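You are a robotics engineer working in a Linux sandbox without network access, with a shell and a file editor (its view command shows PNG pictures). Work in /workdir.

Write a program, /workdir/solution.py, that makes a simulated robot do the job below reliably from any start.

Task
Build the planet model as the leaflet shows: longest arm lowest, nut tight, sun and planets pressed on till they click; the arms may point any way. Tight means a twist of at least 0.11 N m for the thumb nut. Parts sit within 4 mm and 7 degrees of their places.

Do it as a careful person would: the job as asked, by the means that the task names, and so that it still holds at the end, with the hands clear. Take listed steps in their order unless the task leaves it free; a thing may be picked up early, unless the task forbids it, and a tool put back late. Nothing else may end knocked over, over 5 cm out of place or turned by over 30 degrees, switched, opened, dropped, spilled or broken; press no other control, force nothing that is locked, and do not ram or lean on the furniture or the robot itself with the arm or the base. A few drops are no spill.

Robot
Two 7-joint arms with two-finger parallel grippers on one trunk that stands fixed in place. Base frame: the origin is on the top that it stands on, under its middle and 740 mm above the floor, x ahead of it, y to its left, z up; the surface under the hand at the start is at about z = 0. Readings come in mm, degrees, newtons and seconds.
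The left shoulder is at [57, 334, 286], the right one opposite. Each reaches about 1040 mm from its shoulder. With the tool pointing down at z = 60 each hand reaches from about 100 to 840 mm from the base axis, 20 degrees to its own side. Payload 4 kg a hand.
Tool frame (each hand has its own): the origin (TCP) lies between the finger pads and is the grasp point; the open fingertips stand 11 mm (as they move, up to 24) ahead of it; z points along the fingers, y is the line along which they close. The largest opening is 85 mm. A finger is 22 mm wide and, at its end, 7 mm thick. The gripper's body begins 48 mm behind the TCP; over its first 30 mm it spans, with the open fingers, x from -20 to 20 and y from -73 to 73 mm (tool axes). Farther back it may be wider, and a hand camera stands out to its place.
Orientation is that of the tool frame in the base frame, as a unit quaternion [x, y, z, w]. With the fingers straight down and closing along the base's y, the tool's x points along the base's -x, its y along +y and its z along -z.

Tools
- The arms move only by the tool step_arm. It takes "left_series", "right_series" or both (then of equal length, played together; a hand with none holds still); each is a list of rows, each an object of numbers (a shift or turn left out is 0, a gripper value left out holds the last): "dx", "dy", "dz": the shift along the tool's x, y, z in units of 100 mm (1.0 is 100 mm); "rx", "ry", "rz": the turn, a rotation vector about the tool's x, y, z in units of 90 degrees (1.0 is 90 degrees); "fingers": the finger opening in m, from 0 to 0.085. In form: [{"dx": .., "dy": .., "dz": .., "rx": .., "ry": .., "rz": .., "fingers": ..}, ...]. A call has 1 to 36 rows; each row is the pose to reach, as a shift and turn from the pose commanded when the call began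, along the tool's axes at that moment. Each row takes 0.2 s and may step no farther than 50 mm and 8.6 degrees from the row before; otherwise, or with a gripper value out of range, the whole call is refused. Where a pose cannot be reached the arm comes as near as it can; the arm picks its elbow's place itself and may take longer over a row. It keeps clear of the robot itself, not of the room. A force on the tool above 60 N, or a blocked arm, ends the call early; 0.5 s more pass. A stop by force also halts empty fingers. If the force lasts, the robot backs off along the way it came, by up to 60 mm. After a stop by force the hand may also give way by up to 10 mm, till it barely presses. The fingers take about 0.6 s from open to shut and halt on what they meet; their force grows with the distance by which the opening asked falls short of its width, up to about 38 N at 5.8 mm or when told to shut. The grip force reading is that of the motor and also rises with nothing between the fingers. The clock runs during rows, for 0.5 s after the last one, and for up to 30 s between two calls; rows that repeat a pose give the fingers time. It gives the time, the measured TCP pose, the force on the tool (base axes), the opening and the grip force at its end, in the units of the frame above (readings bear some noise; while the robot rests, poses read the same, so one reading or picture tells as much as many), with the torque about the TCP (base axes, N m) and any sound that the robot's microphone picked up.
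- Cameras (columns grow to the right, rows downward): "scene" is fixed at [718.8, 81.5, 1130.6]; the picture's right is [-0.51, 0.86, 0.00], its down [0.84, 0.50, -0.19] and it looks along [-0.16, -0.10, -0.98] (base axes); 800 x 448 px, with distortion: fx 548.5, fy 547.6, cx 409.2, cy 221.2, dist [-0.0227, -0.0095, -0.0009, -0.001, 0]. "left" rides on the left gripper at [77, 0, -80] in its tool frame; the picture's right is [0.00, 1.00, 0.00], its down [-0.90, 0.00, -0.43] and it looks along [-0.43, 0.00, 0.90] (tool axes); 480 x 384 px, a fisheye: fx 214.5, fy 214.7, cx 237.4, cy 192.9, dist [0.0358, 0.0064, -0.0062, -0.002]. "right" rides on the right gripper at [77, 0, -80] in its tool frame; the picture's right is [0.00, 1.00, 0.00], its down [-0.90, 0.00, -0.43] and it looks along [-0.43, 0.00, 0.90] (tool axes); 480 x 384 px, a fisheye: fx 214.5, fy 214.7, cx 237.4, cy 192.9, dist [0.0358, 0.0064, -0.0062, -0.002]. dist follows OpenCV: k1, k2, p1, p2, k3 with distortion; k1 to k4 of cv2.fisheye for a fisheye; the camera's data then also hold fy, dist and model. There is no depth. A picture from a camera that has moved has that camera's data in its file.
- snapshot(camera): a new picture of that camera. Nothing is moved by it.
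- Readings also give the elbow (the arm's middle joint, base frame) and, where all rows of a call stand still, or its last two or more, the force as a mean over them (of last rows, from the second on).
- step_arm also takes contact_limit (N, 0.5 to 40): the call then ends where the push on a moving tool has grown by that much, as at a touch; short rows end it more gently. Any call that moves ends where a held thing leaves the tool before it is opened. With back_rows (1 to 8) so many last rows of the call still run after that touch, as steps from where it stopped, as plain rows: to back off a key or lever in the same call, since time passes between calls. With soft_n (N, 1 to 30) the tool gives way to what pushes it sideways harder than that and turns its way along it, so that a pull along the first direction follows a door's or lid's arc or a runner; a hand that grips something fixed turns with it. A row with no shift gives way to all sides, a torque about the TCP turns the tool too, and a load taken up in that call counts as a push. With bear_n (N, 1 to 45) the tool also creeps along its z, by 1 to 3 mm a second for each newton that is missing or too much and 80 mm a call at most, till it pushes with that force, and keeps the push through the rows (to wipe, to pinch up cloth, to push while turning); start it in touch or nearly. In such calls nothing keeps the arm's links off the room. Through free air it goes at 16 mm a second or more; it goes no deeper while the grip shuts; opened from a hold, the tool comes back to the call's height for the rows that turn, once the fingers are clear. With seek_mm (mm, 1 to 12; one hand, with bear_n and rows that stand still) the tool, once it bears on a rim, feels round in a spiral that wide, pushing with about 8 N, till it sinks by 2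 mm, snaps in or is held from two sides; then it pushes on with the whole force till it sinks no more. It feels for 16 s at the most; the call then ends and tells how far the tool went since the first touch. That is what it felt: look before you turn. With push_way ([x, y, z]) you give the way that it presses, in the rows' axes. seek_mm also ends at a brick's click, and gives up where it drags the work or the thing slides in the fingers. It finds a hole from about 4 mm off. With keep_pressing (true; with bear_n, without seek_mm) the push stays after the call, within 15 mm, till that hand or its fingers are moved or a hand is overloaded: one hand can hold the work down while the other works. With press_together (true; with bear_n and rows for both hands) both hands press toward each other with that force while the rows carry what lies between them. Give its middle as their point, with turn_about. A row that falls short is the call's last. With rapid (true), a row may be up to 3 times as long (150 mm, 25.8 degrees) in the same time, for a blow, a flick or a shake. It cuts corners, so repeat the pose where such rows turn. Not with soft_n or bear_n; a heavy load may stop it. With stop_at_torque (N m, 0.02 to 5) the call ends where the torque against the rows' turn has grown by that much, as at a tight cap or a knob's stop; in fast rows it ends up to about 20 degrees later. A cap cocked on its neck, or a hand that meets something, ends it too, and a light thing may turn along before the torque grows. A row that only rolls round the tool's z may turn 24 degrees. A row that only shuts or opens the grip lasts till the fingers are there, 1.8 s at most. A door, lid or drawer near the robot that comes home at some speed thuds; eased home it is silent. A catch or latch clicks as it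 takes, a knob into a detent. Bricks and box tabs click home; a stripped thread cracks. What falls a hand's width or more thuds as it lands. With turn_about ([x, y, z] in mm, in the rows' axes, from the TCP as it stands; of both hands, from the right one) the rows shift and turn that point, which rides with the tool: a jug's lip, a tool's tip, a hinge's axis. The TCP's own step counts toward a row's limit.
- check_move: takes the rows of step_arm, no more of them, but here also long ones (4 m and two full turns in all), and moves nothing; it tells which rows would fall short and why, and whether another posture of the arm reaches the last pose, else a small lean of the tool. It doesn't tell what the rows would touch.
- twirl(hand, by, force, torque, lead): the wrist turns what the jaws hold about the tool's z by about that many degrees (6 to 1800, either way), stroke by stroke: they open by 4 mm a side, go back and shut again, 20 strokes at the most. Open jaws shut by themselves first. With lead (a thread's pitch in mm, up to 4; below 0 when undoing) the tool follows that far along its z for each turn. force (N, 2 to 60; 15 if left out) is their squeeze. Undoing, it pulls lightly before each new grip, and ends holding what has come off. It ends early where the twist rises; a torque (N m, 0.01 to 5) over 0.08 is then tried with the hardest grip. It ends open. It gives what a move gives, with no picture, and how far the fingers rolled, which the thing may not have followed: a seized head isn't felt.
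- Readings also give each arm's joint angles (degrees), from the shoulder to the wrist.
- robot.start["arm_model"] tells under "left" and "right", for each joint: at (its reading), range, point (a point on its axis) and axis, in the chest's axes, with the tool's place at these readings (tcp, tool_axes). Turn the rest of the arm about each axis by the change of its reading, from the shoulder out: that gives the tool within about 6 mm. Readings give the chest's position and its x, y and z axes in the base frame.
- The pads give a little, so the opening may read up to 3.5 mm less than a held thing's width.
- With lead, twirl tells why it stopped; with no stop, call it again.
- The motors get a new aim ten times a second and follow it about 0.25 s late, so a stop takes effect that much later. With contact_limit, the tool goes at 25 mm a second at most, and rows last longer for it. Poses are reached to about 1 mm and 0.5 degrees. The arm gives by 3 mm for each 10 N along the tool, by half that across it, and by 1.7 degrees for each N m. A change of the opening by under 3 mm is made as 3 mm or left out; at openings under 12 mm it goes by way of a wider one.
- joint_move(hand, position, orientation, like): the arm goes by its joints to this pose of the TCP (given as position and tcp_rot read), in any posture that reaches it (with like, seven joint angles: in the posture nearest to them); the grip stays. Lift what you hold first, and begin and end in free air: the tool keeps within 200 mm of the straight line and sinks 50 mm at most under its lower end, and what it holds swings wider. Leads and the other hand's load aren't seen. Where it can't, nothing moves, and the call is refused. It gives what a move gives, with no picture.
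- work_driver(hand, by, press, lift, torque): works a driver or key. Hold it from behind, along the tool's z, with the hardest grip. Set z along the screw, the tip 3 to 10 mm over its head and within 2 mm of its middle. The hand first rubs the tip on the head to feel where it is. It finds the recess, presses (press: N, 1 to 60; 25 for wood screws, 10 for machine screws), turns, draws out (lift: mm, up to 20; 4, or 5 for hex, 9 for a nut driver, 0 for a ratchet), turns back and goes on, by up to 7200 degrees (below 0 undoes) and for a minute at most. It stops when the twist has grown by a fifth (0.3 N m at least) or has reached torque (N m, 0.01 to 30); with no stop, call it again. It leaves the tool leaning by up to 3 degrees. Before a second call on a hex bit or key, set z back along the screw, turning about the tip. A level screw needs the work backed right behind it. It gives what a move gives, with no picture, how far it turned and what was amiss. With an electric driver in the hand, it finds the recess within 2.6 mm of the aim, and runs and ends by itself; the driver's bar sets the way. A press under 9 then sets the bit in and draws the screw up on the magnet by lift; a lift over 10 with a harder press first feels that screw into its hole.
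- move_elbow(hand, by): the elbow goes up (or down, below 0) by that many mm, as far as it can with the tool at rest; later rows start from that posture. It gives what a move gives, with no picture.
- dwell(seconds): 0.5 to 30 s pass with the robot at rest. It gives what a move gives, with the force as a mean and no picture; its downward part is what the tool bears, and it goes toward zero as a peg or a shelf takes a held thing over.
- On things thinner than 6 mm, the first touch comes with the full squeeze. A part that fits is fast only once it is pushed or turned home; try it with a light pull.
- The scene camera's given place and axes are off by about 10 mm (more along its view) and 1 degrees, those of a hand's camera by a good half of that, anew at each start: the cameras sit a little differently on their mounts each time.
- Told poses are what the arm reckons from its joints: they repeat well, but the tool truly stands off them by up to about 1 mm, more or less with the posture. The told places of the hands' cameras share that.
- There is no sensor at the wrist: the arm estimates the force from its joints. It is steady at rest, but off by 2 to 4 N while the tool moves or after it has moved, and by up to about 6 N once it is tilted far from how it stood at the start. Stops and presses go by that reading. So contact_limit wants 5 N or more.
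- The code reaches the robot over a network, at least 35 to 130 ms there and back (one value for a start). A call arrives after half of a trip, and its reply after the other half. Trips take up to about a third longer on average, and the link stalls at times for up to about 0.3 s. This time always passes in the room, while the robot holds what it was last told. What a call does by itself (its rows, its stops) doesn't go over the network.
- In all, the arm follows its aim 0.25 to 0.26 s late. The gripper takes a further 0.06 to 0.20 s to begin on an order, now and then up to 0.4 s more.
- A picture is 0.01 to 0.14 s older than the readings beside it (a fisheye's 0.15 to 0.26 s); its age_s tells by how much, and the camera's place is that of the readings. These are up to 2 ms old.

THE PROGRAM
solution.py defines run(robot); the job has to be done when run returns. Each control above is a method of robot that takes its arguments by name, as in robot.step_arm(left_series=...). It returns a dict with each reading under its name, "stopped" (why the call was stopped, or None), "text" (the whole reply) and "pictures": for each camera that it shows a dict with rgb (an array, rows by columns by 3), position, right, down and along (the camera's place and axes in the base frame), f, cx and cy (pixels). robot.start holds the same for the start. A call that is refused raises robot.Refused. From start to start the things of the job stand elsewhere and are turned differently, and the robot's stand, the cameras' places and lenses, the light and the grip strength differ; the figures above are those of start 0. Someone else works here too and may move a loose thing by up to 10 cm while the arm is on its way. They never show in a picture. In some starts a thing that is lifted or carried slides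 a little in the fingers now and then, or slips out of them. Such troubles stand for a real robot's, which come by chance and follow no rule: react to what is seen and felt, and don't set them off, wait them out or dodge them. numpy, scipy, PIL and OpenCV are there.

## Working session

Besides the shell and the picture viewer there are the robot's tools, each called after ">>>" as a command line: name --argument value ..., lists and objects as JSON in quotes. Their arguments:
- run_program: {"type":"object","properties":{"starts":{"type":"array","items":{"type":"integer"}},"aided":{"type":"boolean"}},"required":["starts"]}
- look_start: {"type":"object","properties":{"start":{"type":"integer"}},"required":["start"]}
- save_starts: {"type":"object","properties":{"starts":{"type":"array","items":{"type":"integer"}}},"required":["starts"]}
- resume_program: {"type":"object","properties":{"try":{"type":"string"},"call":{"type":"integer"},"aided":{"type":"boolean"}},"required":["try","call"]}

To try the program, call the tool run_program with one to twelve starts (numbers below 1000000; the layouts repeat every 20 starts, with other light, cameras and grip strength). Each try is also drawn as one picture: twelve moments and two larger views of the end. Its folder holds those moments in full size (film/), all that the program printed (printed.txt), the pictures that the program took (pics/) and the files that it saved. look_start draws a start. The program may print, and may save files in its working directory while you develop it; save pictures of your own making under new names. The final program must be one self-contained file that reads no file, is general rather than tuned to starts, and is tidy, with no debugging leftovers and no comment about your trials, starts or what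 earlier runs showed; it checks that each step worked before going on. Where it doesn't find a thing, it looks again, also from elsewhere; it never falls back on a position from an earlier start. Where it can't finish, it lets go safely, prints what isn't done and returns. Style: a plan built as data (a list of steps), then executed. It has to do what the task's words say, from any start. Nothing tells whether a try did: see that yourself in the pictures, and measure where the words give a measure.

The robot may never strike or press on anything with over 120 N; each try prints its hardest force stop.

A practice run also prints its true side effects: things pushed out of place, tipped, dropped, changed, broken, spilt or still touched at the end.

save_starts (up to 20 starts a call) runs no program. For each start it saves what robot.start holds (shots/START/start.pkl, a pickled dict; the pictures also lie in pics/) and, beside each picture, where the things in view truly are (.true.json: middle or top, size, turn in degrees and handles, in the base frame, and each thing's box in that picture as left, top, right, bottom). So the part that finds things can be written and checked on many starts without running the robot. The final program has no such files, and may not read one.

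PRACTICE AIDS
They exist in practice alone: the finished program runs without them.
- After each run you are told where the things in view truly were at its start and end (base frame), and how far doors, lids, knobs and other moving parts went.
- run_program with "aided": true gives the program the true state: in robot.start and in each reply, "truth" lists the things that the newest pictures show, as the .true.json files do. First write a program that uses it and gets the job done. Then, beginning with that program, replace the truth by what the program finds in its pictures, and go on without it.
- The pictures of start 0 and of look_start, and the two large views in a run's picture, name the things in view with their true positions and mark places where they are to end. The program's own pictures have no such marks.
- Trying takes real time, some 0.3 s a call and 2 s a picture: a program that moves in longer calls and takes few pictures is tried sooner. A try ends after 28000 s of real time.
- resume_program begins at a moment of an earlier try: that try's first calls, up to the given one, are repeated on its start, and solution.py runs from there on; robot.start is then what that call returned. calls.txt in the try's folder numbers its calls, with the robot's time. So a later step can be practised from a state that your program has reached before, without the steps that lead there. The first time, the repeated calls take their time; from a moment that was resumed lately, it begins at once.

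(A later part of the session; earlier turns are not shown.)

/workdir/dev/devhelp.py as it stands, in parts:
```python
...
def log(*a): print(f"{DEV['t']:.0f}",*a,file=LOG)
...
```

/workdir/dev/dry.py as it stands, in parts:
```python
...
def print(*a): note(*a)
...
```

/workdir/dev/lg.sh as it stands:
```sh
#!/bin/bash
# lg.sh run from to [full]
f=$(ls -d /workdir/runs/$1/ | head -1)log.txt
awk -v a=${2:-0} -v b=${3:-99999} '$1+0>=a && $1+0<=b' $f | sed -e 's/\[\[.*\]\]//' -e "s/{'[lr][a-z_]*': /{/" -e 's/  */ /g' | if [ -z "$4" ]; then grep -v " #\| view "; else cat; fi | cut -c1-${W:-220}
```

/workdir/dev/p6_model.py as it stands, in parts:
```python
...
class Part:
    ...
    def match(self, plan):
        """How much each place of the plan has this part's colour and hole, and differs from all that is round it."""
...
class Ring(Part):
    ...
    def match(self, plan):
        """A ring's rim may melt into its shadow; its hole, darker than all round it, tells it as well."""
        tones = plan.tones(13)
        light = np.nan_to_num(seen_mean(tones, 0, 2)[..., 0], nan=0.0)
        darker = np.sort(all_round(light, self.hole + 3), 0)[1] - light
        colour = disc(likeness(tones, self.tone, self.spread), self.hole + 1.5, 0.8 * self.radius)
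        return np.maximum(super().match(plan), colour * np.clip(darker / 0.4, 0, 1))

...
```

```bash
cd /workdir/dev; ./lg.sh 035_start128 2655 2692 f | cut -c1-230 | head -50;  ./lg.sh 035_start128 2770 2830 f | cut -c1-230 | tail -32
```

```text
2656 #1837 l step_ {8} p=[388.7 217.2 59.9] F=[-0.9 0.4 -2.9] gap=20.2 [] [ 30 38 31 115 141 -52 -130] dr99 wall263
2658 #1838 l step_ {5} p=[441.1 248.1 46.5] F=[ 0.3 2.6 -3.6] gap=20.2 [] [ 39 39 39 118 139 -37 -140] dr124 wall259
2658 #1839 l step_ {1} p=[440. 248. 36.7] F=[ 0.2 1.5 -2.4] gap=20.2 [] [ 38 40 38 118 137 -36 -139] dr123 wall254
2660 #1840 l step_ {4, 'contact': 6} p=[440.8 247.5 33.3] F=[-0.8 0.7 -0.4] gap=20.2 [] [ 38 41 37 118 137 -35 -138] dr122 wall252
2661 #1841 l step_ {4} p=[440.6 247.6 32.2] F=[-0.7 1.1 -2.2] gap=24.5 [] [ 38 41 37 118 137 -35 -138] dr122 wall252
2662 #1842 l step_ {1} p=[440.6 247.6 32.2] F=[-0.5 1.1 -2. ] gap=36.4 [] [ 38 41 37 118 137 -35 -138] dr122 wall252
2663 #1843 l step_ {1} p=[440.9 247.9 77.3] F=[ 0.7 0.8 -2.7] gap=36.4 [] [ 41 36 42 117 144 -41 -144] dr124 wall276
2663 = set_down Neptune -> None <[447.6 246. 19.4] tilt15@13 x@-140> (0.6s)
2663 > pick Neptune
2663 > locate Neptune
2663 = choose_grasp Neptune -> [10.65 left <[450.2 246.6 34.5] tilt170@-167 x@13> 20.60] (0.1s)
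2665 #1844 l move_ {'by': 200} p=[441.2 247.8 77. ] F=[-0.3 0.1 -2.5] gap=36.4 ['left hand out of reach, approached as far as the arm can: row 1'] [ 29 32 24 116 158 -36 -158] dr67 wall292
2666 #1845 l step_ {4} p=[412.1 185.9 102.3] F=[-0.4 1.1 -2.8] gap=85.3 [] [ 60 36 55 117 140 -48 -176] dr157 wall275
2667 view 249
2668 #1848 l step_ {3} p=[388.2 284.3 102. ] F=[-1. 0.2 -1.1] gap=85.3 [] [ 52 34 62 126 137 -46 -155] dr171 wall283
2670 view 250
2670 search Neptune scores 0.99 q 0.87 <[446.3 245.9 18.7] tilt0@-150 x@-0>
2670 = find_socket Neptune [v249 v250] -> None (0.0s)
2670 = locate Neptune -> [v249 v250] <[446.3 245.9 18.7] tilt0@0 x@0> (0.4s)
2670 = choose_grasp Neptune -> [2.82 left <[446.3 245.9 34. ] tilt180@0 x@30> 20.60] (0.1s)
2672 #1851 l move_ {'by': 200} p=[388.4 283.5 101.9] F=[-0.9 -0.2 -1.6] gap=85.3 ['left hand out of reach, approached as far as the arm can: row 1'] [ 42 27 45 125 149 -39 -168] dr110 wall308
2674 #1852 l step_ {3} p=[445.8 246.1 79.3] F=[ 0.5 0.8 -2.7] gap=36.7 [] [ 51 42 58 116 132 -50 -175] dr184 wall246
2675 view 251
2675 #1855 l step_ {1} p=[446.6 246.5 55.9] F=[-0.1 0. -0.4] gap=36.7 [] [ 50 46 58 117 126 -49 -171] dr199 wall224
2677 #1856 l step_ {6, 'contact': 7} p=[446.3 245.9 34.3] F=[ 0.2 -0.2 -1.9] gap=36.7 [] [ 50 50 59 117 121 -49 -166] dr213 wall224
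2678 #1857 l step_ {1} p=[446.4 245.7 34.8] F=[ 0.5 -0.6 -1.9] gap=36.7 [] [ 50 50 59 118 121 -49 -166] dr213 wall225
2679 #1858 l step_ {1} p=[446.4 245.7 34.8] F=[ 0.4 -0.6 -2. ] gap=20.9 [] [ 50 50 59 118 121 -49 -166] dr213 wall225
2681 #1859 l step_ {1} p=[447.9 245.2 79.6] F=[ 0.4 0.8 -0.4] gap=20.9 [] [ 54 46 66 116 127 -55 -170] dr220 wall221
2681 = pick Neptune -> None <[-0. -0. 15.9] tilt180@15 x@30>20.9 (0.7s)
2681 > inspect_socket Neptune
2682 #1860 l move_ {'by': 200} p=[448.1 245.4 79.6] F=[ 0.6 1.2 -1.2] gap=20.9 ['left hand out of reach, approached as far as the arm can: row 1'] [ 52 43 60 116 131 -51 -174] dr194 wall239
2684 #1861 l step_ {3} p=[416. 230.4 79.3] F=[-0.8 0.1 -3.8] gap=20.9 [] [ 48 43 58 115 131 -60 -162] dr190 wall238
2685 #1862 l move_ {'by': 200} p=[416.3 230.5 79.5] F=[-1. 1.4 -3.2] gap=20.9 ['left hand out of reach, approached as far as the arm can: row 1'] [ 37 36 39 114 143 -50 -175] dr116 wall273
2687 #1863 l step_ {3} p=[394.3 205.3 87.5] F=[ 0.4 0.3 -2.2] gap=20.9 [] [ 36 38 40 113 138 -60 -159] dr121 wall267
2688 #1864 l move_ {'by': 200} p=[394.5 205.2 87.1] F=[-0.1 -0.4 -1.3] gap=20.9 ['left hand out of reach, approached as far as the arm can: row 1'] [ 24 34 23 113 147 -53 -168] dr67 wall283
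2691 #1865 l step_ {6} p=[377.8 139.8 130.8] F=[-2.2 0.9 -1.6] gap=20.9 [] [ 13 34 13 111 136 -66 -135] dr39 wall282
2692 #1866 l move_ {'by': 200} p=[378.5 139.7 130.7] F=[-2. 1.1 -0.6] gap=20.9 ['left hand out of reach, approached as far as the arm can: row 1'] [ 13 35 13 111 136 -66 -135] dr39 wall281
2786 #1931 l step_ {2} p=[447.7 175.6 78. ] F=[-1.4 0. -1.7] gap=36.4 [] [ 51 38 44 112 142 -45 -144] dr133 wall262
2786 = set_down Neptune -> None <[447.9 177. 20.1] tilt0@-107 x@-52> (0.6s)
2788 #1932 l move_ {'by': 200} p=[447.8 175.7 77.9] F=[-0.1 -1.7 -0.9] gap=36.4 ['left hand out of reach, approached as far as the arm can: row 1'] [ 26 33 6 111 175 -37 -175] dr17 wall289
2791 #1933 l step_ {12} p=[337.8 491. 439.7] F=[ 0.6 -0.1 -1.9] gap=36.4 [] [ 44 22 110 83 158 -104 -148] dr167 wall324
2791 = is_on Neptune -> False (0.0s)
2791 > pick Neptune
2791 > locate Neptune
2791 = choose_grasp Neptune -> [7.55 left <[447.9 177. 35.4] tilt180@0 x@73> 20.60] (0.1s)
2793 #1934 l move_ {'by': 200} p=[337.9 491. 439.3] F=[-0.8 0.8 -1.3] gap=36.4 ['left hand out of reach, approached as far as the arm can: row 1'] [ 56 8 100 82 172 -99 -167] dr70 wall323
2796 #1935 l step_ {11} p=[502. 306.1 248. ] F=[-0.1 1.4 -2.9] gap=85.3 ['left hand out of reach, approached as far as the arm can: row 9 (row 9: joint 6, 7 at its end (1 is '] [ 44 71 120 93 113 -118 -176] dr398 wall286
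2797 #1936 l step_ {4} p=[501.2 303.5 244.9] F=[-0.4 0.7 -2.9] gap=85.0 ['left hand out of reach, approached as far as the arm can: row 1 (row 1: joint 6, 7 at its end (1 is '] [ 44 71 120 93 113 -117 -176] dr400 wall284
2797 PRINT the left hand did not get there: out of reach
2813 #1938 l joint {'positio': 3, 'orienta': 4, 'like': 7} p=[501.6 303.8 245.4] F=[ 1.6 -0.3 -2. ] gap=85.3 [] [ 3 21 -1 92 0 67 -59] dr1 wall278
2815 = is_on Neptune -> False (0.0s)
2815 > pick Neptune
2815 > locate Neptune
2815 = choose_grasp Neptune -> [7.55 left <[447.9 177. 35.4] tilt180@0 x@73> 20.60] (0.1s)
2817 #1940 l step_ {6} p=[480.8 114.8 101.8] F=[ 0.7 0. -2. ] gap=85.0 [] [ 28 36 2 98 -2 47 -98] dr7 wall277
2818 view 256
2820 #1943 l step_ {3} p=[386.9 145.6 102.6] F=[-1.8 0.4 -1.8] gap=85.0 [] [ 31 26 3 117 -2 37 -100] dr7 wall313
2821 view 257
2821 search Neptune scores 0.98 q 0.88 <[448.3 177.6 19.2] tilt0@155 x@0>
2821 = find_socket Neptune [v256 v257] -> None (0.0s)
2821 = locate Neptune -> [v256 v257] <[448.3 177.6 19.2] tilt0@0 x@0> (0.5s)
2821 = choose_grasp Neptune -> [1.44 left <[448.3 177.6 34.5] tilt180@0 x@75> 20.60] (0.2s)
2823 #1946 l step_ {2} p=[449.5 178. 80. ] F=[-2.1 1.3 -2.6] gap=36.4 [] [ 24 33 4 110 -3 37 -93] dr10 wall290
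2824 view 258
2825 #1949 l step_ {1} p=[448.3 177.8 57.2] F=[ 0.5 1.9 -1.6] gap=36.4 [] [ 24 35 3 111 -4 33 -93] dr11 wall279
2826 #1950 l step_ {6, 'contact': 7} p=[449. 177.4 34.7] F=[ 0.8 0.1 -2.9] gap=36.4 [] [ 24 38 3 112 -4 30 -93] dr10 wall266
2827 #1951 l step_ {1} p=[449. 177.4 34.9] F=[ 0.9 0.2 -2.8] gap=36.4 [] [ 24 38 3 112 -4 30 -93] dr10 wall267
2828 #1952 l step_ {2} p=[448.3 177.1 34.7] F=[ 0.1 0.4 -2.1] gap=36.4 [] [ 24 38 3 112 -4 30 -93] dr10 wall267
2829 #1953 l step_ {1} p=[448.3 177.1 34.7] F=[ 0.2 0.3 -2. ] gap=20.9 [] [ 24 38 3 112 -4 30 -93] dr10 wall267
```

```bash
cd /workdir/dev; cat > /tmp/flip.py <<'E'
import re,glob,sys
for d in sorted(glob.glob('/workdir/runs/03[45]_start*')):
    st={'l':1,'r':1};out=[]
    for l in open(d+'/log.txt'):
        m=re.match(r'(\d+)\s+#(\d+) ([lr]) (\w+).*\[\s*(-?\d+)\s+(-?\d+)\s+(-?\d+)\s+(-?\d+)\s+(-?\d+)\s+(-?\d+)\s+(-?\d+)\] dr',l)
        if m:
            s=1 if int(m[10])>=0 else -1
            if s!=st[m[3]]: out.append((m[1],m[2],m[3],s));st[m[3]]=s
    print(d[-12:],out)
E
python3 /tmp/flip.py
```

```text
034_start106 []
035_start120 []
035_start121 []
035_start123 []
035_start125 []
035_start128 [('2604', '1804', 'l', -1), ('2813', '1938', 'l', 1)]
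035_start129 []
035_start131 [('1088', '683', 'r', -1), ('1093', '687', 'r', 1)]
035_start134 []
035_start136 []
035_start138 []
```

```bash
cd /workdir/dev; ./lg.sh 035_start128 2585 2612 f | cut -c1-230 | head -50;  ./lg.sh 035_start131 1080 1095 f | cut -c1-230 | tail -32
```

```text
2586 #1789 l step_ {7} p=[534.1 279.8 101.2] F=[ 1.3 1.6 -1.9] gap=85.0 [] [ 10 36 7 98 -6 47 149] dr19 wall276
2587 view 244
2589 #1792 l step_ {3} p=[583.8 192.7 100.7] F=[ 0.6 0.1 -2.9] gap=85.0 [] [ 18 43 6 83 -5 54 140] dr16 wall244
2590 view 245
2590 search Neptune scores 0.99 q 0.90 <[516.5 213.7 19.3] tilt0@119 x@-0>
2590 = find_socket Neptune [v244 v245] -> None (0.0s)
2590 = locate Neptune -> [v244 v245] <[516.5 213.7 19.3] tilt61@-149 x@-20> (0.7s)
2590 = choose_grasp Neptune -> [41.08 left <[510.8 210.3 34.4] tilt135@31 x@-149> 20.60] (0.3s)
2593 #1795 l step_ {9} p=[500.8 226.8 128.3] F=[ 2.2 1.7 -4. ] gap=36.4 [] [ 71 41 45 118 31 27 83] dr146 wall252
2595 #1796 l move_ {'by': 200} p=[500.7 226.9 128. ] F=[ 0.8 1. -2.9] gap=36.4 ['left hand out of reach, approached as far as the arm can: row 1'] [ 57 35 24 117 52 36 63] dr72 wall277
2597 #1797 l step_ {4} p=[483.7 194.2 66. ] F=[ 1.3 1. -2.8] gap=36.4 [] [ 78 52 46 128 84 10 18] dr184 wall193
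2598 view 246
2600 #1800 l step_ {1} p=[498.1 202.2 49.6] F=[ 3.3 0.8 -2.3] gap=36.4 [] [ 74 54 43 127 101 10 1] dr179 wall181
2601 #1801 l step_ {6, 'contact': 7} p=[510.3 210.4 34.4] F=[ 1.3 0.1 -2.5] gap=36.4 [] [ 68 54 37 126 109 15 -6] dr157 wall179
2602 #1802 l step_ {1} p=[510.5 210.2 34.5] F=[-0.3 -0.1 -2.9] gap=36.4 [] [ 68 54 37 126 109 15 -6] dr158 wall179
2603 #1803 l step_ {1} p=[511.4 210.4 35.5] F=[ 3. 1.8 -0.9] gap=20.2 [] [ 67 54 36 126 110 16 -7] dr154 wall180
2604 #1804 l step_ {2} p=[511.1 210.6 80.1] F=[ 2.1 2. -2.7] gap=20.2 [] [ 80 56 58 127 100 -2 4] dr235 wall169
2604 = pick Neptune -> None <[ 7.9 0. 16.4] tilt164@-1 x@-148>20.2 (1.2s)
2604 > inspect_socket Neptune
2606 #1805 l move_ {'by': 200} p=[511.3 210.6 80.1] F=[ 2.5 2.1 -3.2] gap=20.2 ['left hand out of reach, approached as far as the arm can: row 1'] [ 80 56 58 127 100 -1 4] dr235 wall169
2607 #1806 l step_ {3} p=[504.6 239.8 128.5] F=[ 1.6 1.3 -4.3] gap=20.2 [] [ 88 63 82 126 117 -24 -10] dr329 wall120
2610 #1807 l move_ {'by': 200} p=[504.8 239.6 128.5] F=[ 2.6 0.3 -3.5] gap=20.2 ['left hand out of reach, approached as far as the arm can: row 1'] [ 82 50 65 126 172 -11 -63] dr236 wall203
2612 #1808 l step_ {3} p=[467.3 308.2 121.4] F=[ 3. -0.2 -3.3] gap=20.2 [] [ 79 56 72 123 157 -26 -51] dr277 wall166
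1080 #675 r step_ {6} p=[ 582.2 -194.6 99.25] F=[2.1 0.5 0.1] gap=85.1 [] [ 22 43 12 84 -10 54 -129] dr35 wall243
1081 view 120
1081 search Earth scores 0.79 q 0.80 <[ 505.8 -219.5 18. ] tilt0@69 x@-0>
1081 = find_socket Earth [v119 v120] -> [0.29 0.37 0.88] (0.0s)
1081 = locate Earth -> [v119 v120] <[ 505.8 -219.5 18. ] tilt152@-128 x@-74> (0.7s)
1081 = choose_grasp Earth -> [135.89 right <[ 499.7 -230.2 34.5] tilt135@60 x@-120> 18.60] (0.3s)
1083 #678 r move_ {'by': 200} p=[ 581.8 -194.3 99.25] F=[1.9 0.4 0. ] gap=85.1 ['right hand out of reach, approached as far as the arm can: row 1'] [ 22 43 12 84 -10 54 -129] dr36 wall243
1084 #679 r step_ {5} p=[ 486.4 -186.1 67.65] F=[2.5 0.6 1. ] gap=34.8 [] [ -9 44 -11 104 -32 45 -88] dr38 wall242
1086 #680 r step_ {6} p=[ 483.5 -257.9 66.05] F=[3.8 0.2 1.9] gap=34.4 [] [-55 57 -51 127 -60 4 -37] dr216 wall28
1087 view 121
1088 #683 r step_ {1} p=[ 492.3 -243.4 50.35] F=[2.3 0.9 1.9] gap=34.8 [] [-54 63 -54 126 -60 -2 -36] dr244 wall14
1090 #684 r step_ {6, 'contact': 7} p=[ 499.8 -229.9 35.05] F=[ 3.1 -1.1 -1. ] gap=34.4 [] [-53 68 -57 125 -58 -8 -36] dr269 wall6
1090 #685 r step_ {1} p=[ 499.7 -230.3 34.65] F=[ 2.9 -1.3 -0.7] gap=34.8 [] [-53 69 -57 125 -58 -8 -36] dr270 wall5
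1092 #686 r step_ {1} p=[ 499.8 -229.9 34.15] F=[ 2.3 -0.3 -0.6] gap=18.4 [] [-53 68 -56 125 -58 -7 -36] dr264 wall8
1093 #687 r step_ {2} p=[ 499.9 -229.8 79.45] F=[ 3.3 -0.8 -0.7] gap=18.4 [] [-50 55 -52 125 -63 4 -39] dr211 wall53
1093 = pick Earth -> None <[ 2.7 -0. 19.7] tilt73@4 x@-69>18.4 (1.1s)
1093 > inspect_socket Earth
```

```bash
cd /workdir/dev; ./lg.sh 035_start123 896 1490 | grep -v "choose_grasp\|> \|search " | cut -c1-200 | head -90
```

```text
896 PRINT done: tighten the nut
896 STEP 11 press Mercury on after call 498
1078 keys {'stopped in row 1 (left hand)': 'the held thing left the tool; the commanded pose is now the '}
1394 PRINT Mercury could not be turned the right way up
1475 quality 0.71 <[453. -62. 116.1] tilt0@126 x@-112>
1479 keys {'stopped in row 5 (right hand)': 'the force on the tool changed by as much as was asked; the c'}
1483 keys {'the right tool went since the first touch': '[-1.0, -0.9, -4.5]', 'heard': 'snap', 'stopped in row 4 (right hand)': 'it sank and bears again, or is held from two sides; the comm'}
1488 PRINT done: press Mercury on
1488 STEP 12 press Venus on after call 895
```

```bash
cd /workdir/dev; ./lg.sh 035_start123 896 1490 | grep "= locate\|= pick\|= inspect\|= set_down\|find_socket\|PRINT\|= choose_grasp\|fit_in" | cut -c1-170 | awk '/choose_grasp/{last=$0;next} /= pick/{print last} {print}' | head -90
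```

```text
896 PRINT done: tighten the nut
912 = find_socket Mercury [v95 v96] -> None (0.1s)
912 = locate Mercury -> [v95 v96] <[683.4 234.5 7. ] tilt0@0 x@0> (0.7s)
912 = choose_grasp Mercury -> [2.78 left <[683.4 234.5 25.5] tilt180@0 x@90> 14.60] (0.2s)
923 = pick Mercury -> None <[-0.3 -0. 19.7] tilt180@108 x@90>14.3 (1.0s)
938 = fit_in_hand Mercury v98 -> 0.72 <[-2.1 -0. 19.4] tilt180@108 x@90> (0.0s)
950 = find_socket Mercury [v99] -> None (0.0s)
950 = inspect_socket Mercury -> None <[-2.1 -0. 19.4] tilt90@96 x@6> (0.6s)
978 = set_down Mercury -> None <[411.9 316. 15.2] tilt69@-98 x@-10> (6.6s)
992 = find_socket Mercury [v100 v101] -> [-0.69 -0.46 0.56] (0.0s)
992 = locate Mercury -> [v100 v101] <[416.6 313. 16.9] tilt124@33 x@-97> (0.6s)
992 = choose_grasp Mercury -> [103.88 left <[426.9 319.8 33.5] tilt135@-147 x@33> 14.60] (0.1s)
1008 = pick Mercury -> None <[ 2.9 -0. 21.5] tilt101@-0 x@74>14.3 (0.8s)
1022 = fit_in_hand Mercury v103 -> 0.78 <[ 2.7 -0. 21.3] tilt101@-0 x@74> (0.0s)
1033 = find_socket Mercury [v104] -> None (0.0s)
1033 = inspect_socket Mercury -> None <[ 2.7 -0. 21.3] tilt90@-0 x@90> (0.6s)
1056 = set_down Mercury -> None <[516.7 281.1 15.6] tilt51@-96 x@84> (2.1s)
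1064 = find_socket Mercury [v105 v106] -> [-0.07 -0.8 0.6 ] (0.0s)
1064 = locate Mercury -> [v105 v106] <[513.5 264.2 15. ] tilt127@85 x@-8> (0.5s)
1064 = choose_grasp Mercury -> [120.81 left <[514. 270. 35.5] tilt148@-95 x@-95> 14.60] (0.2s)
1080 = pick Mercury -> None <[-6.2 0. 19.3] tilt85@-180 x@-89>15.5 (0.9s)
1084 = fit_in_hand Mercury v108 -> 0.08 <[-6.2 0. 19.3] tilt85@-180 x@-89> (0.0s)
1096 = find_socket Mercury [v109] -> None (0.0s)
1096 = inspect_socket Mercury -> None <[-6.2 0. 19.3] tilt85@-180 x@-1> (0.5s)
1127 = set_down Mercury -> None <[516.4 281.1 15.5] tilt74@-96 x@-97> (5.0s)
1134 = find_socket Mercury [v110 v111] -> [-0.83 0.34 0.44] (0.0s)
1134 = locate Mercury -> [v110 v111] <[515.8 278.3 17.9] tilt116@-23 x@114> (0.6s)
1134 = choose_grasp Mercury -> [108.08 left <[519. 277. 36.2] tilt160@157 x@-23> 14.60] (0.3s)
1150 = pick Mercury -> None <[ 3.4 -0. 19.3] tilt84@0 x@-104>14.9 (1.0s)
1160 = fit_in_hand Mercury v113 -> 0.79 <[ 3.2 -0. 19.1] tilt84@0 x@-104> (0.0s)
1174 = find_socket Mercury [v114] -> None (0.0s)
1174 = inspect_socket Mercury -> None <[ 3.2 -0. 19.1] tilt84@0 x@-1> (0.5s)
1206 = set_down Mercury -> None <[ 586. -208.8 15.7] tilt70@-91 x@88> (11.4s)
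1223 = find_socket Mercury [v115 v116] -> [-0.07 -0.53 0.85] (0.1s)
1223 = locate Mercury -> [v115 v116] <[ 588.9 -223.1 15. ] tilt148@83 x@-14> (0.7s)
1223 = choose_grasp Mercury -> [136.58 right <[ 588.9 -212.9 33.7] tilt135@-90 x@-90> 14.60] (0.6s)
1236 = pick Mercury -> None <[-6.2 -0. 21.4] tilt77@-176 x@-83>14.3 (1.4s)
1257 = fit_in_hand Mercury v118 -> 0.72 <[-6.4 0. 24.2] tilt77@-176 x@-83> (0.0s)
1271 = find_socket Mercury [v119] -> None (0.0s)
1271 = inspect_socket Mercury -> None <[-6.4 0. 24.2] tilt77@-176 x@-13> (1.5s)
1306 = set_down Mercury -> None <[ 551.5 -279. 15.8] tilt69@92 x@81> (6.7s)
1317 = find_socket Mercury [v120 v121] -> None (0.0s)
1317 = locate Mercury -> [v120 v121] <[ 552.9 -284. 15. ] tilt64@92 x@1> (0.7s)
1317 = choose_grasp Mercury -> [42.81 right <[ 552.9 -269.2 30.4] tilt120@-90 x@-90> 14.60] (0.2s)
1332 = pick Mercury -> None <[-6.4 -0. 20.6] tilt175@157 x@-89>14.3 (1.1s)
1356 = fit_in_hand Mercury v123 -> 0.79 <[-6.7 -0. 20.1] tilt175@157 x@-89> (0.0s)
1370 = find_socket Mercury [v124] -> [-0.3 0.95 0.1 ] (0.0s)
1370 = inspect_socket Mercury -> None <[-6.7 -0. 20.1] tilt160@111 x@41> (1.6s)
1394 = set_down Mercury -> None <[ 586. -208.8 15.2] tilt11@-99 x@-29> (0.6s)
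1394 PRINT Mercury could not be turned the right way up
1412 = find_socket Mercury [v125 v126] -> None (0.0s)
1412 = locate Mercury -> [v125 v126] <[ 586.8 -207.6 15.5] tilt0@0 x@0> (0.5s)
1412 = choose_grasp Mercury -> [4.89 right <[ 586.8 -207.6 34. ] tilt180@0 x@-105> 14.60] (0.5s)
1422 = pick Mercury -> None <[ 0.3 -0. 18.5] tilt180@-7 x@-105>14.3 (1.0s)
1438 = fit_in_hand Mercury v128 -> 0.86 <[ 0.2 0. 18.4] tilt180@-7 x@-105> (0.0s)
1452 = find_socket Mercury [v129] -> [-0.17 0.96 -0.21] (0.0s)
1452 = inspect_socket Mercury -> None <[ 0.2 0. 18.4] tilt180@-7 x@-105> (0.6s)
1475 = fit_in_hand Mercury v132 -> 0.86 <[ 0.3 0. 18.5] tilt180@-7 x@-105> (0.0s)
1488 PRINT done: press Mercury on
```

```bash
cd /workdir/dev; ./lg.sh 035_start129 893 1514 | grep "= locate\|= pick\|= inspect\|= set_down\|find_socket\|PRINT\|= choose_grasp\|fit_in" | cut -c1-170 | awk '/choose_grasp/{last=$0;next} /= pick/{print last} {print}' | head -90
```

```text
893 PRINT done: tighten the nut
904 = find_socket Mercury [v98 v99] -> None (0.1s)
904 = locate Mercury -> [v98 v99] <[765. 41.6 7.1] tilt0@0 x@0> (1.5s)
904 = choose_grasp Mercury -> [31.56 left <[766.9 39.7 26.3] tilt170@-45 x@135> 14.60] (1.0s)
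918 = pick Mercury -> None <[ 6.3 -0. 17.7] tilt170@178 x@134>14.3 (2.6s)
934 = fit_in_hand Mercury v101 -> 0.68 <[ 5.5 0. 16.7] tilt170@178 x@134> (0.0s)
948 = find_socket Mercury [v102] -> [ 0.49 -0.31 0.81] (0.0s)
948 = inspect_socket Mercury -> None <[ 5.5 0. 16.7] tilt99@174 x@140> (0.6s)
983 = set_down Mercury -> None <[ 406.4 -207.1 16.1] tilt32@-7 x@0> (4.9s)
1011 = find_socket Mercury [v103 v104] -> [0.36 0.01 0.93] (0.0s)
1011 = locate Mercury -> [v103 v104] <[ 428.8 -209.5 15.6] tilt159@-179 x@-177> (0.8s)
1011 = choose_grasp Mercury -> [161.80 right <[ 428.8 -209.5 34. ] tilt180@0 x@1> 14.60] (1.5s)
1022 = pick Mercury -> None <[-0.4 0. 18.2] tilt21@179 x@179>14.3 (2.4s)
1031 = fit_in_hand Mercury v106 -> 0.68 <[-0.1 -0. 18.6] tilt21@179 x@179> (0.0s)
1045 = find_socket Mercury [v107] -> None (0.0s)
1045 = inspect_socket Mercury -> None <[-0.1 -0. 18.6] tilt21@179 x@0> (0.5s)
1088 = set_down Mercury -> None <[ 356.5 -257.4 15.1] tilt125@-76 x@103> (15.5s)
1105 = find_socket Mercury [v108 v109] -> None (0.0s)
1105 = locate Mercury -> [v108 v109] <[ 356.2 -256.4 15.3] tilt61@-76 x@7> (0.7s)
1105 = choose_grasp Mercury -> [45.19 right <[ 358.7 -266.3 34. ] tilt135@104 x@-76> 14.60] (0.1s)
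1118 = pick Mercury -> None <[ 5.5 -0. 19.6] tilt164@0 x@-76>14.3 (0.9s)
1130 = fit_in_hand Mercury v111 -> 0.62 <[ 5.4 0. 19.4] tilt164@0 x@-76> (0.0s)
1144 = find_socket Mercury [v112] -> None (0.1s)
1144 = inspect_socket Mercury -> None <[ 5.4 0. 19.4] tilt90@0 x@-90> (0.5s)
1185 = set_down Mercury -> None <[ 381.1 -231.8 15. ] tilt66@-73 x@107> (8.1s)
1201 = find_socket Mercury [v113 v114] -> [ 0.14 -0.46 0.88] (0.0s)
1201 = locate Mercury -> [v113 v114] <[ 387.3 -251.6 15. ] tilt151@106 x@31> (0.5s)
1201 = choose_grasp Mercury -> [141.75 right <[ 384.4 -241.7 33.7] tilt135@-74 x@-74> 14.60] (0.7s)
1223 = pick Mercury -> None <[-7.3 0. 21.6] tilt73@180 x@-95>14.3 (1.4s)
1245 = fit_in_hand Mercury v116 -> 0.60 <[-7.2 0. 21.8] tilt73@180 x@-95> (0.0s)
1259 = find_socket Mercury [v117] -> None (0.1s)
1259 = inspect_socket Mercury -> None <[-7.2 0. 21.8] tilt73@180 x@0> (0.7s)
1297 = set_down Mercury -> None <[ 356.7 -256.8 15.3] tilt77@-76 x@-75> (10.2s)
1304 = find_socket Mercury [v118 v119] -> None (0.0s)
1304 = locate Mercury -> [v118 v119] <[ 355.1 -252.7 16.5] tilt65@-76 x@8> (0.6s)
1304 = choose_grasp Mercury -> [49.28 right <[ 357.2 -261.3 33.8] tilt135@104 x@104> 14.60] (0.1s)
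1315 = pick Mercury -> None <[-6.5 0. 18. ] tilt160@180 x@103>15.0 (0.8s)
1321 = fit_in_hand Mercury v121 -> 0.74 <[-6.6 0. 17.8] tilt160@180 x@103> (0.0s)
1334 = find_socket Mercury [v122] -> [0.18 0.97 0.16] (0.0s)
1334 = inspect_socket Mercury -> None <[-6.6 0. 17.8] tilt156@-166 x@-151> (0.4s)
1359 = set_down Mercury -> None <[ 406.3 -206.3 17.1] tilt22@-84 x@-99> (1.1s)
1374 = find_socket Mercury [v123 v124] -> None (0.0s)
1374 = locate Mercury -> [v123 v124] <[ 406.4 -203.7 15. ] tilt22@-84 x@0> (0.5s)
1374 = choose_grasp Mercury -> [15.26 right <[ 406.8 -207.9 35.3] tilt160@96 x@-84> 14.60] (0.1s)
1383 = pick Mercury -> None <[ 3.3 0. 20.7] tilt178@1 x@-84>14.3 (0.7s)
1393 = fit_in_hand Mercury v126 -> 0.80 <[ 3.3 0. 20.6] tilt178@1 x@-84> (0.0s)
1409 = find_socket Mercury [v127] -> [0.06 0.98 0.19] (0.0s)
1409 = inspect_socket Mercury -> None <[ 3.3 0. 20.6] tilt159@175 x@170> (0.5s)
1434 = set_down Mercury -> None <[ 405.6 -207.1 15.6] tilt0@70 x@-151> (1.2s)
1434 PRINT Mercury could not be turned the right way up
1446 = find_socket Mercury [v128 v129] -> None (0.0s)
1446 = locate Mercury -> [v128 v129] <[ 406.1 -207.8 15.5] tilt0@0 x@0> (0.4s)
1446 = choose_grasp Mercury -> [3.54 right <[ 406.1 -207.8 33.9] tilt180@0 x@75> 14.60] (0.4s)
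1456 = pick Mercury -> None <[ 0.4 0. 18.9] tilt180@0 x@75>14.3 (0.8s)
1462 = fit_in_hand Mercury v131 -> 0.62 <[ 0.8 0. 19.4] tilt180@177 x@75> (0.0s)
1478 = find_socket Mercury [v132] -> [-0.13 0.98 -0.15] (0.1s)
1478 = inspect_socket Mercury -> None <[ 0.8 0. 19.4] tilt180@177 x@75> (0.5s)
1500 = fit_in_hand Mercury v135 -> 0.72 <[ 0.7 -0. 19.3] tilt180@120 x@75> (0.0s)
1514 PRINT done: press Mercury on
```

```bash
cd /workdir/dev; cat /tmp/n4.py; OMP_NUM_THREADS=1 python3 /tmp/n4.py 2>&1 | tail -50
```

```text
exec(open('/workdir/dev/off.py').read())
import re
for f in sorted(glob.glob('/workdir/runs/03[35]_start*/log.txt')):
    name=f.split('/')[-2];L=open(f).read()
    for m in re.finditer(r'= pick  Saturn -> None <\[(.*?)\] tilt(\d+).*?>([\d.]+).*?fit_in_hand Saturn v(\d+).*?find_socket Saturn \[v(\d+)\] -> (\[.*?\]|None).*?fit_in_hand Saturn v(\d+)',L,re.S):
        taken=np.array(m[1].split(),float);v0=V(name,int(m[4]));s=v0.parts['Saturn'];R=s.grip.R
        sock=np.array(m[6][1:-1].split(),float)@v0.tool.R if m[6]!='None' else np.zeros(3)
        out=[]
        for n in (int(m[4]),int(m[7])):
            v=V(name,n);best=None
            for slid in (0,4):
                pose,q=fit_pose([v],s.outline,v.tool@Pose(taken+[0,0,slid],R),(1.5,.15,3,3,8,.01,1.5),(6,4,2.5,1.5),v.tool.R)
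                if not best or q>best[1]: best=pose,q
            g=v.tool.inverse()@best[0];out.append('%s axis%s q%.2f'%((g.p-taken).round(1),np.degrees(-g.R[:2,2]).round(),best[1]))
        print(name[4:],m[3],'sock',np.degrees(sock[:2]).round(),*out)
start102 40.0 sock [ 3. -3.] [-0.2 -0.  -0.7] axis[ 1. -3.] q0.76 [ 1.5  0.  -0.9] axis[-1. -2.] q0.82
start104 39.5 sock [1. 1.] [-0.5  0.  -0.3] axis[ 2. -0.] q0.79 [-0.2  0.   0.2] axis[1. 0.] q0.70
start106 39.6 sock [1. 1.] [-0.8 -0.  -1.3] axis[ 2. -1.] q0.67 [-0.4  0.   1. ] axis[-3. -0.] q0.81
start107 39.7 sock [2. 1.] [-1.3  0.1 -0.8] axis[ 2. -0.] q0.83 [-0.7  0.   1.2] axis[-4.  2.] q0.67
start110 36.8 sock [2. 2.] [-0.8  0.  -1.6] axis[3. 1.] q0.73 [-1.3 -0.   2. ] axis[-3.  1.] q0.69
start112 39.6 sock [-9. -1.] [-0.  -0.   1.3] axis[-12.   0.] q0.73 [-0.4 -0.   1.4] axis[-10.   2.] q0.65
start113 38.4 sock [2. 1.] [-0.6 -0.  -0.5] axis[ 1. -0.] q0.65 [-0.5 -0.   2.8] axis[-4.  0.] q0.68
start115 37.1 sock [30. -1.] [-1.4  0.   0.4] axis[31.  1.] q0.83 [ 0.8  0.  -0.4] axis[33. -0.] q0.83
start117 37.2 sock [1. 1.] [-0.2  0.  -1.6] axis[3. 1.] q0.67 [-0.6 -0.  -0.6] axis[2. 0.] q0.77
start117 39.2 sock [0. 1.] [ 0.4  0.1 -1.3] axis[1. 1.] q0.69 [-0.3  0.   0. ] axis[ 1. -0.] q0.72
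start119 39.6 sock [ 2. -2.] [-0.3 -0.   1.5] axis[-3.  1.] q0.66 [ 0.5 -0.  -0.1] axis[-1.  1.] q0.69
start120 39.6 sock [1. 1.] [-1.2 -0.   0.2] axis[ 1. -1.] q0.74 [ 1.   0.  -0.8] axis[ 0. -0.] q0.73
start121 39.7 sock [3. 1.] [-1.3 -0.1 -1.4] axis[ 2. -2.] q0.73 [-0.5 -0.1  0.8] axis[-2. -1.] q0.81
start123 38.8 sock [2. 0.] [-1.5 -0.   0.7] axis[ 1. -1.] q0.64 [-0.3 -0.   1.8] axis[-2. -2.] q0.67
start125 36.8 sock [7. 1.] [-0.4  0.  -1.2] axis[7. 1.] q0.83 [-0.2  0.   0.7] axis[6. 1.] q0.73
start128 39.6 sock [3. 1.] [-1.3 -0.1 -2.4] axis[ 2. -2.] q0.53 [-0.1 -0.  -1.5] axis[ 1. -2.] q0.69
start129 38.4 sock [2. 1.] [-1.  -0.1 -1.6] axis[ 2. -1.] q0.86 [-0.4 -0.  -0.6] axis[ 2. -1.] q0.83
start131 39.5 sock [ 1. -0.] [-0.2 -0.  -0.2] axis[ 2. -1.] q0.72 [ 0.9  0.  -0.4] axis[0. 0.] q0.73
start134 39.6 sock [2. 2.] [-1.6 -0.   0.3] axis[ 2. -0.] q0.65 [-1.1 -0.   2.9] axis[-3. -1.] q0.66
start136 39.2 sock [3. 1.] [-0.8 -0.  -1.6] axis[ 2. -1.] q0.75 [-0.3 -0.   1.8] axis[-3. -0.] q0.75
start138 38.4 sock [ 2. -0.] [-0.1 -0.  -0.3] axis[ 3. -1.] q0.73 [ 0.2  0.  -0.5] axis[1. 1.] q0.67
```

```bash
cd /workdir/dev; cat ../runs/035_start125/printed.txt; a=$(grep "STEP 16" ../runs/035_start125/log.txt | cut -d' ' -f1); ./lg.sh 035_start125 $a $((a+130)) f | cut -c1-200 | grep -v "step_ {[0-9]*} p" | head -70
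```

```text
1314   the left hand did not get there: stopped in row 1 (left hand): the held thing left the tool; the commanded pose is now the measured one
1315   Mars slipped out of the fingers
1368   Mars is not to be seen at its place
1966   Saturn did not click
2026   Saturn did not click
2091   Saturn did not click
2152   Saturn did not click
2215   Saturn did not click
2276   Saturn did not click
2348   Saturn did not click
2409   Saturn did not click
2416 NOT done: press Saturn on
2416 NOT done: press Uranus on
2416 NOT done: press Neptune on
2416 NOT done: press the sun on
2416 end 1608 calls 220 views
1811 view 172
1811 = shows_at Jupiter [v172] <[392.5 -20.5 125.1] tilt0@0 x@0> -> True (0.0s)
1811 = confirm Jupiter right -> None (0.0s)
1811 PRINT done: press Jupiter on
1811 STEP 16 press Saturn on after call 1197
1811 = is_on Saturn -> False (0.0s)
1811 > pick Saturn
1811 > locate Saturn
1811 = choose_grasp Saturn -> [18.34 left <[389.9 212.2 26.9] tilt180@0 x@-45> 39.60] (0.2s)
1814 #1199 r move_ {'by': 200} p=[ 466. -192.4 271.13] F=[ 0.3 0.8 -2. ] gap=40.0 ['right hand out of reach, approached as far as the arm can: row 1'] [34 18 22 92 -8 70 15] dr37 wall331
1823 view 173
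1826 view 174
1826 search Saturn scores 0.73 q 0.91 <[391.6 211.4 14.2] tilt4@126 x@0>
1826 = find_socket Saturn [v173 v174] -> None (0.0s)
1826 = locate Saturn -> [v173 v174] <[391.6 211.4 14.2] tilt4@126 x@0> (0.7s)
1826 = choose_grasp Saturn -> [10.32 left <[391.6 211.4 27.4] tilt180@0 x@-45> 39.60] (0.2s)
1830 view 175
1832 #1213 l step_ {6, 'contact': 7} p=[391.4 212.3 27.15] F=[-1.3 2.4 -0.4] gap=56.0 [] [ 19 35 -1 124 1 21 25] dr2 wall281
1836 = pick Saturn -> None <[ 0.2 -0. 13. ] tilt180@0 x@-45>36.8 (1.0s)
1836 > inspect_socket Saturn
1841 #1218 l move_ {'by': 200} p=[367.6 91.2 196.15] F=[-0.8 1.1 0.2] gap=36.8 ['left hand out of reach, approached as far as the arm can: row 1'] [ -6 33 -13 111 -45 66 82] dr37 wall288
1844 view 176
1844 = fit_in_hand Saturn v176 -> 0.55 <[-1.6 -0. 17.4] tilt180@-172 x@-45> (0.0s)
1848 #1223 r move_ {'by': 200} p=[ 375.3 -390.1 371.63] F=[-0.1 -0.9 -0.5] gap=85.2 ['right hand out of reach, approached as far as the arm can: row 1'] [ 9 11 43 88 -20 100 33] dr49 wall266
1850 #1225 r move_ {'by': 200} p=[ 386.4 -328.7 343.43] F=[ 0.5 1.8 -1.7] gap=85.2 ['right hand out of reach, approached as far as the arm can: row 1'] [ 5 17 38 92 -30 101 50] dr59 wall291
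1853 #1227 r move_ {'by': 200} p=[ 394.4 -269.8 325.13] F=[-1.5 -2.3 -3.6] gap=85.2 ['right hand out of reach, approached as far as the arm can: row 1'] [-12 20 11 95 -36 98 59] dr20 wall275
1860 view 177
1861 = find_socket Saturn [v177] -> [-0.03 -1. -0.04] (0.0s)
1861 = inspect_socket Saturn -> None <[-1.6 -0. 17.4] tilt180@-172 x@-45> (0.8s)
1861 = best_goal Saturn -> <[548.4 196.4 121.7] tilt0@0 x@-80> (0.0s)
1861 > aim_ball Saturn
1862 #1234 r move_ {'by': 200} p=[449.9 -50. 250.13] F=[-0.9 -1.8 -1.6] gap=85.2 ['right hand out of reach, approached as far as the arm can: row 1'] [ -7 50 -3 117 -85 88 142] dr13 wall260
1872 #1240 l move_ {'by': 200} p=[476.9 72.8 308.25] F=[-1.5 3.8 -0.7] gap=36.8 ['left hand out of reach, approached as far as the arm can: row 1'] [-18 40 -17 106 -71 79 118] dr53 wall259
1878 view 178
1881 view 179
1883 view 180
1883 = fit_in_hand Saturn v180 -> 0.80 <[-1.5 -0. 17.7] tilt180@-172 x@-45> (0.0s)
1883 = measure_post [v178 v179 v180] -> 0.93 [466.12 71.35 0. ] (0.1s)
1883 quality 0.84 <[548.4 197.7 116.1] tilt0@53 x@57>
1883 = measure_pin Saturn [v178 v179 v180] -> [548.4 197.68 116.05] (0.1s)
1883 = aim_ball Saturn <[548.4 196.4 121.7] tilt0@0 x@-80> -> [548.4 197.68 116.05] (0.5s)
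1890 #1256 l step_ {13, 'contact': 6} p=[548.8 197.4 138.95] F=[-0.2 3.4 1.8] gap=36.8 ['stopped in row 10 (left hand): the force on the tool changed by as much as was asked; the commanded '] [ 16 36 
1891 #1257 l step_ {4, 'bear_n': 9, 'push_wa': 3, 'soft_n': 3} p=[549.3 197.4 137.25] F=[-0.2 3.7 7.1] gap=36.8 [] [ 16 36 2 89 -1 55 111] dr5 wall276
1892 #1258 l step_ {4, 'bear_n': 13.0, 'push_wa': 3, 'soft_n': 3} p=[550.3 197.3 135.95] F=[ 0. 3.9 12.2] gap=36.8 [] [ 17 36 2 89 -1 54 111] dr5 wall276
1894 #1259 l step_ {4, 'bear_n': 17.0, 'push_wa': 3, 'soft_n': 3} p=[551.6 196.8 134.85] F=[-0.4 3.6 16.6] gap=36.8 [] [ 16 36 2 89 -1 54 110] dr6 wall275
1895 #1260 l step_ {4, 'bear_n': 21.0, 'push_wa': 3, 'soft_n': 3} p=[552.2 196.9 134.05] F=[ 0. 3.3 20.3] gap=36.8 [] [ 16 36 2 89 -1 54 111] dr5 wall275
1897 #1261 l step_ {4, 'bear_n': 21.53846153846153, 'push_wa': 3, 'soft_n': 3} p=[552.4 196.8 133.65] F=[ 0.4 3.7 20.6] gap=36.8 [] [ 16 36 2 89 -1 54 110] dr6 wall275
1903 #1267 l step_ {2, 'contact': 20} p=[548.1 197.2 139.55] F=[-0.1 2.5 1.3] gap=36.8 [] [ 16 36 1 88 -1 56 111] dr3 wall276
1906 > confirm Saturn
1907 view 181
1907 = shows_at Saturn [v181] <[548.9 198.4 121.8] tilt0@0 x@0> -> False (0.0s)
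1910 #1274 l move_ {'by': 200} p=[536.3 235.7 208.65] F=[-0.3 1.2 -0.5] gap=85.2 ['left hand out of reach, approached as far as the arm can: row 1'] [21 29 16 87 -9 65 63] dr36 wall303
1914 view 182
1914 = shows_at Saturn [v182] <[548.9 198.4 121.8] tilt0@0 x@0> -> True (0.0s)
1914 = confirm Saturn left -> None (0.1s)
1914 > press_home Saturn
1914 = choose_hold Saturn -> [right <[461.6 64.5 154.6] tilt160@57 x@-123>] (0.0s)
1916 #1279 l move_ {'by': 200} p=[522.6 267.9 228.55] F=[ 0.2 0.7 -0.2] gap=85.2 ['left hand out of reach, approached as far as the arm can: row 1'] [18 25 15 89 -7 66 14] dr32 wall315
1921 #1282 r move_ {'by': 200} p=[ 510.4 -328.2 384.33] F=[ 1.4 2.3 -1.3] gap=85.2 ['right hand out of reach, approached as far as the arm can: row 1'] [ 16 19 24 70 -8 92 -60] dr38 wall320
1925 #1284 r move_ {'by': 200} p=[ 556.7 -121.7 318.83] F=[ 0.8 -0.7 0.1] gap=85.2 ['right hand out of reach, approached as far as the arm can: row 1'] [ 27 32 8 61 -5 88 -114] dr17 wall292
1927 view 183
1927 = measure_post [v183] -> 0.89 [465.95 70.48 0. ] (0.0s)
1932 #1289 r step_ {6, 'contact': 7} p=[461.4 63.2 155.33] F=[ 1. 0.6 -0.6] gap=24.0 [] [ 55 32 21 99 -30 35 -139] dr54 wall293
```

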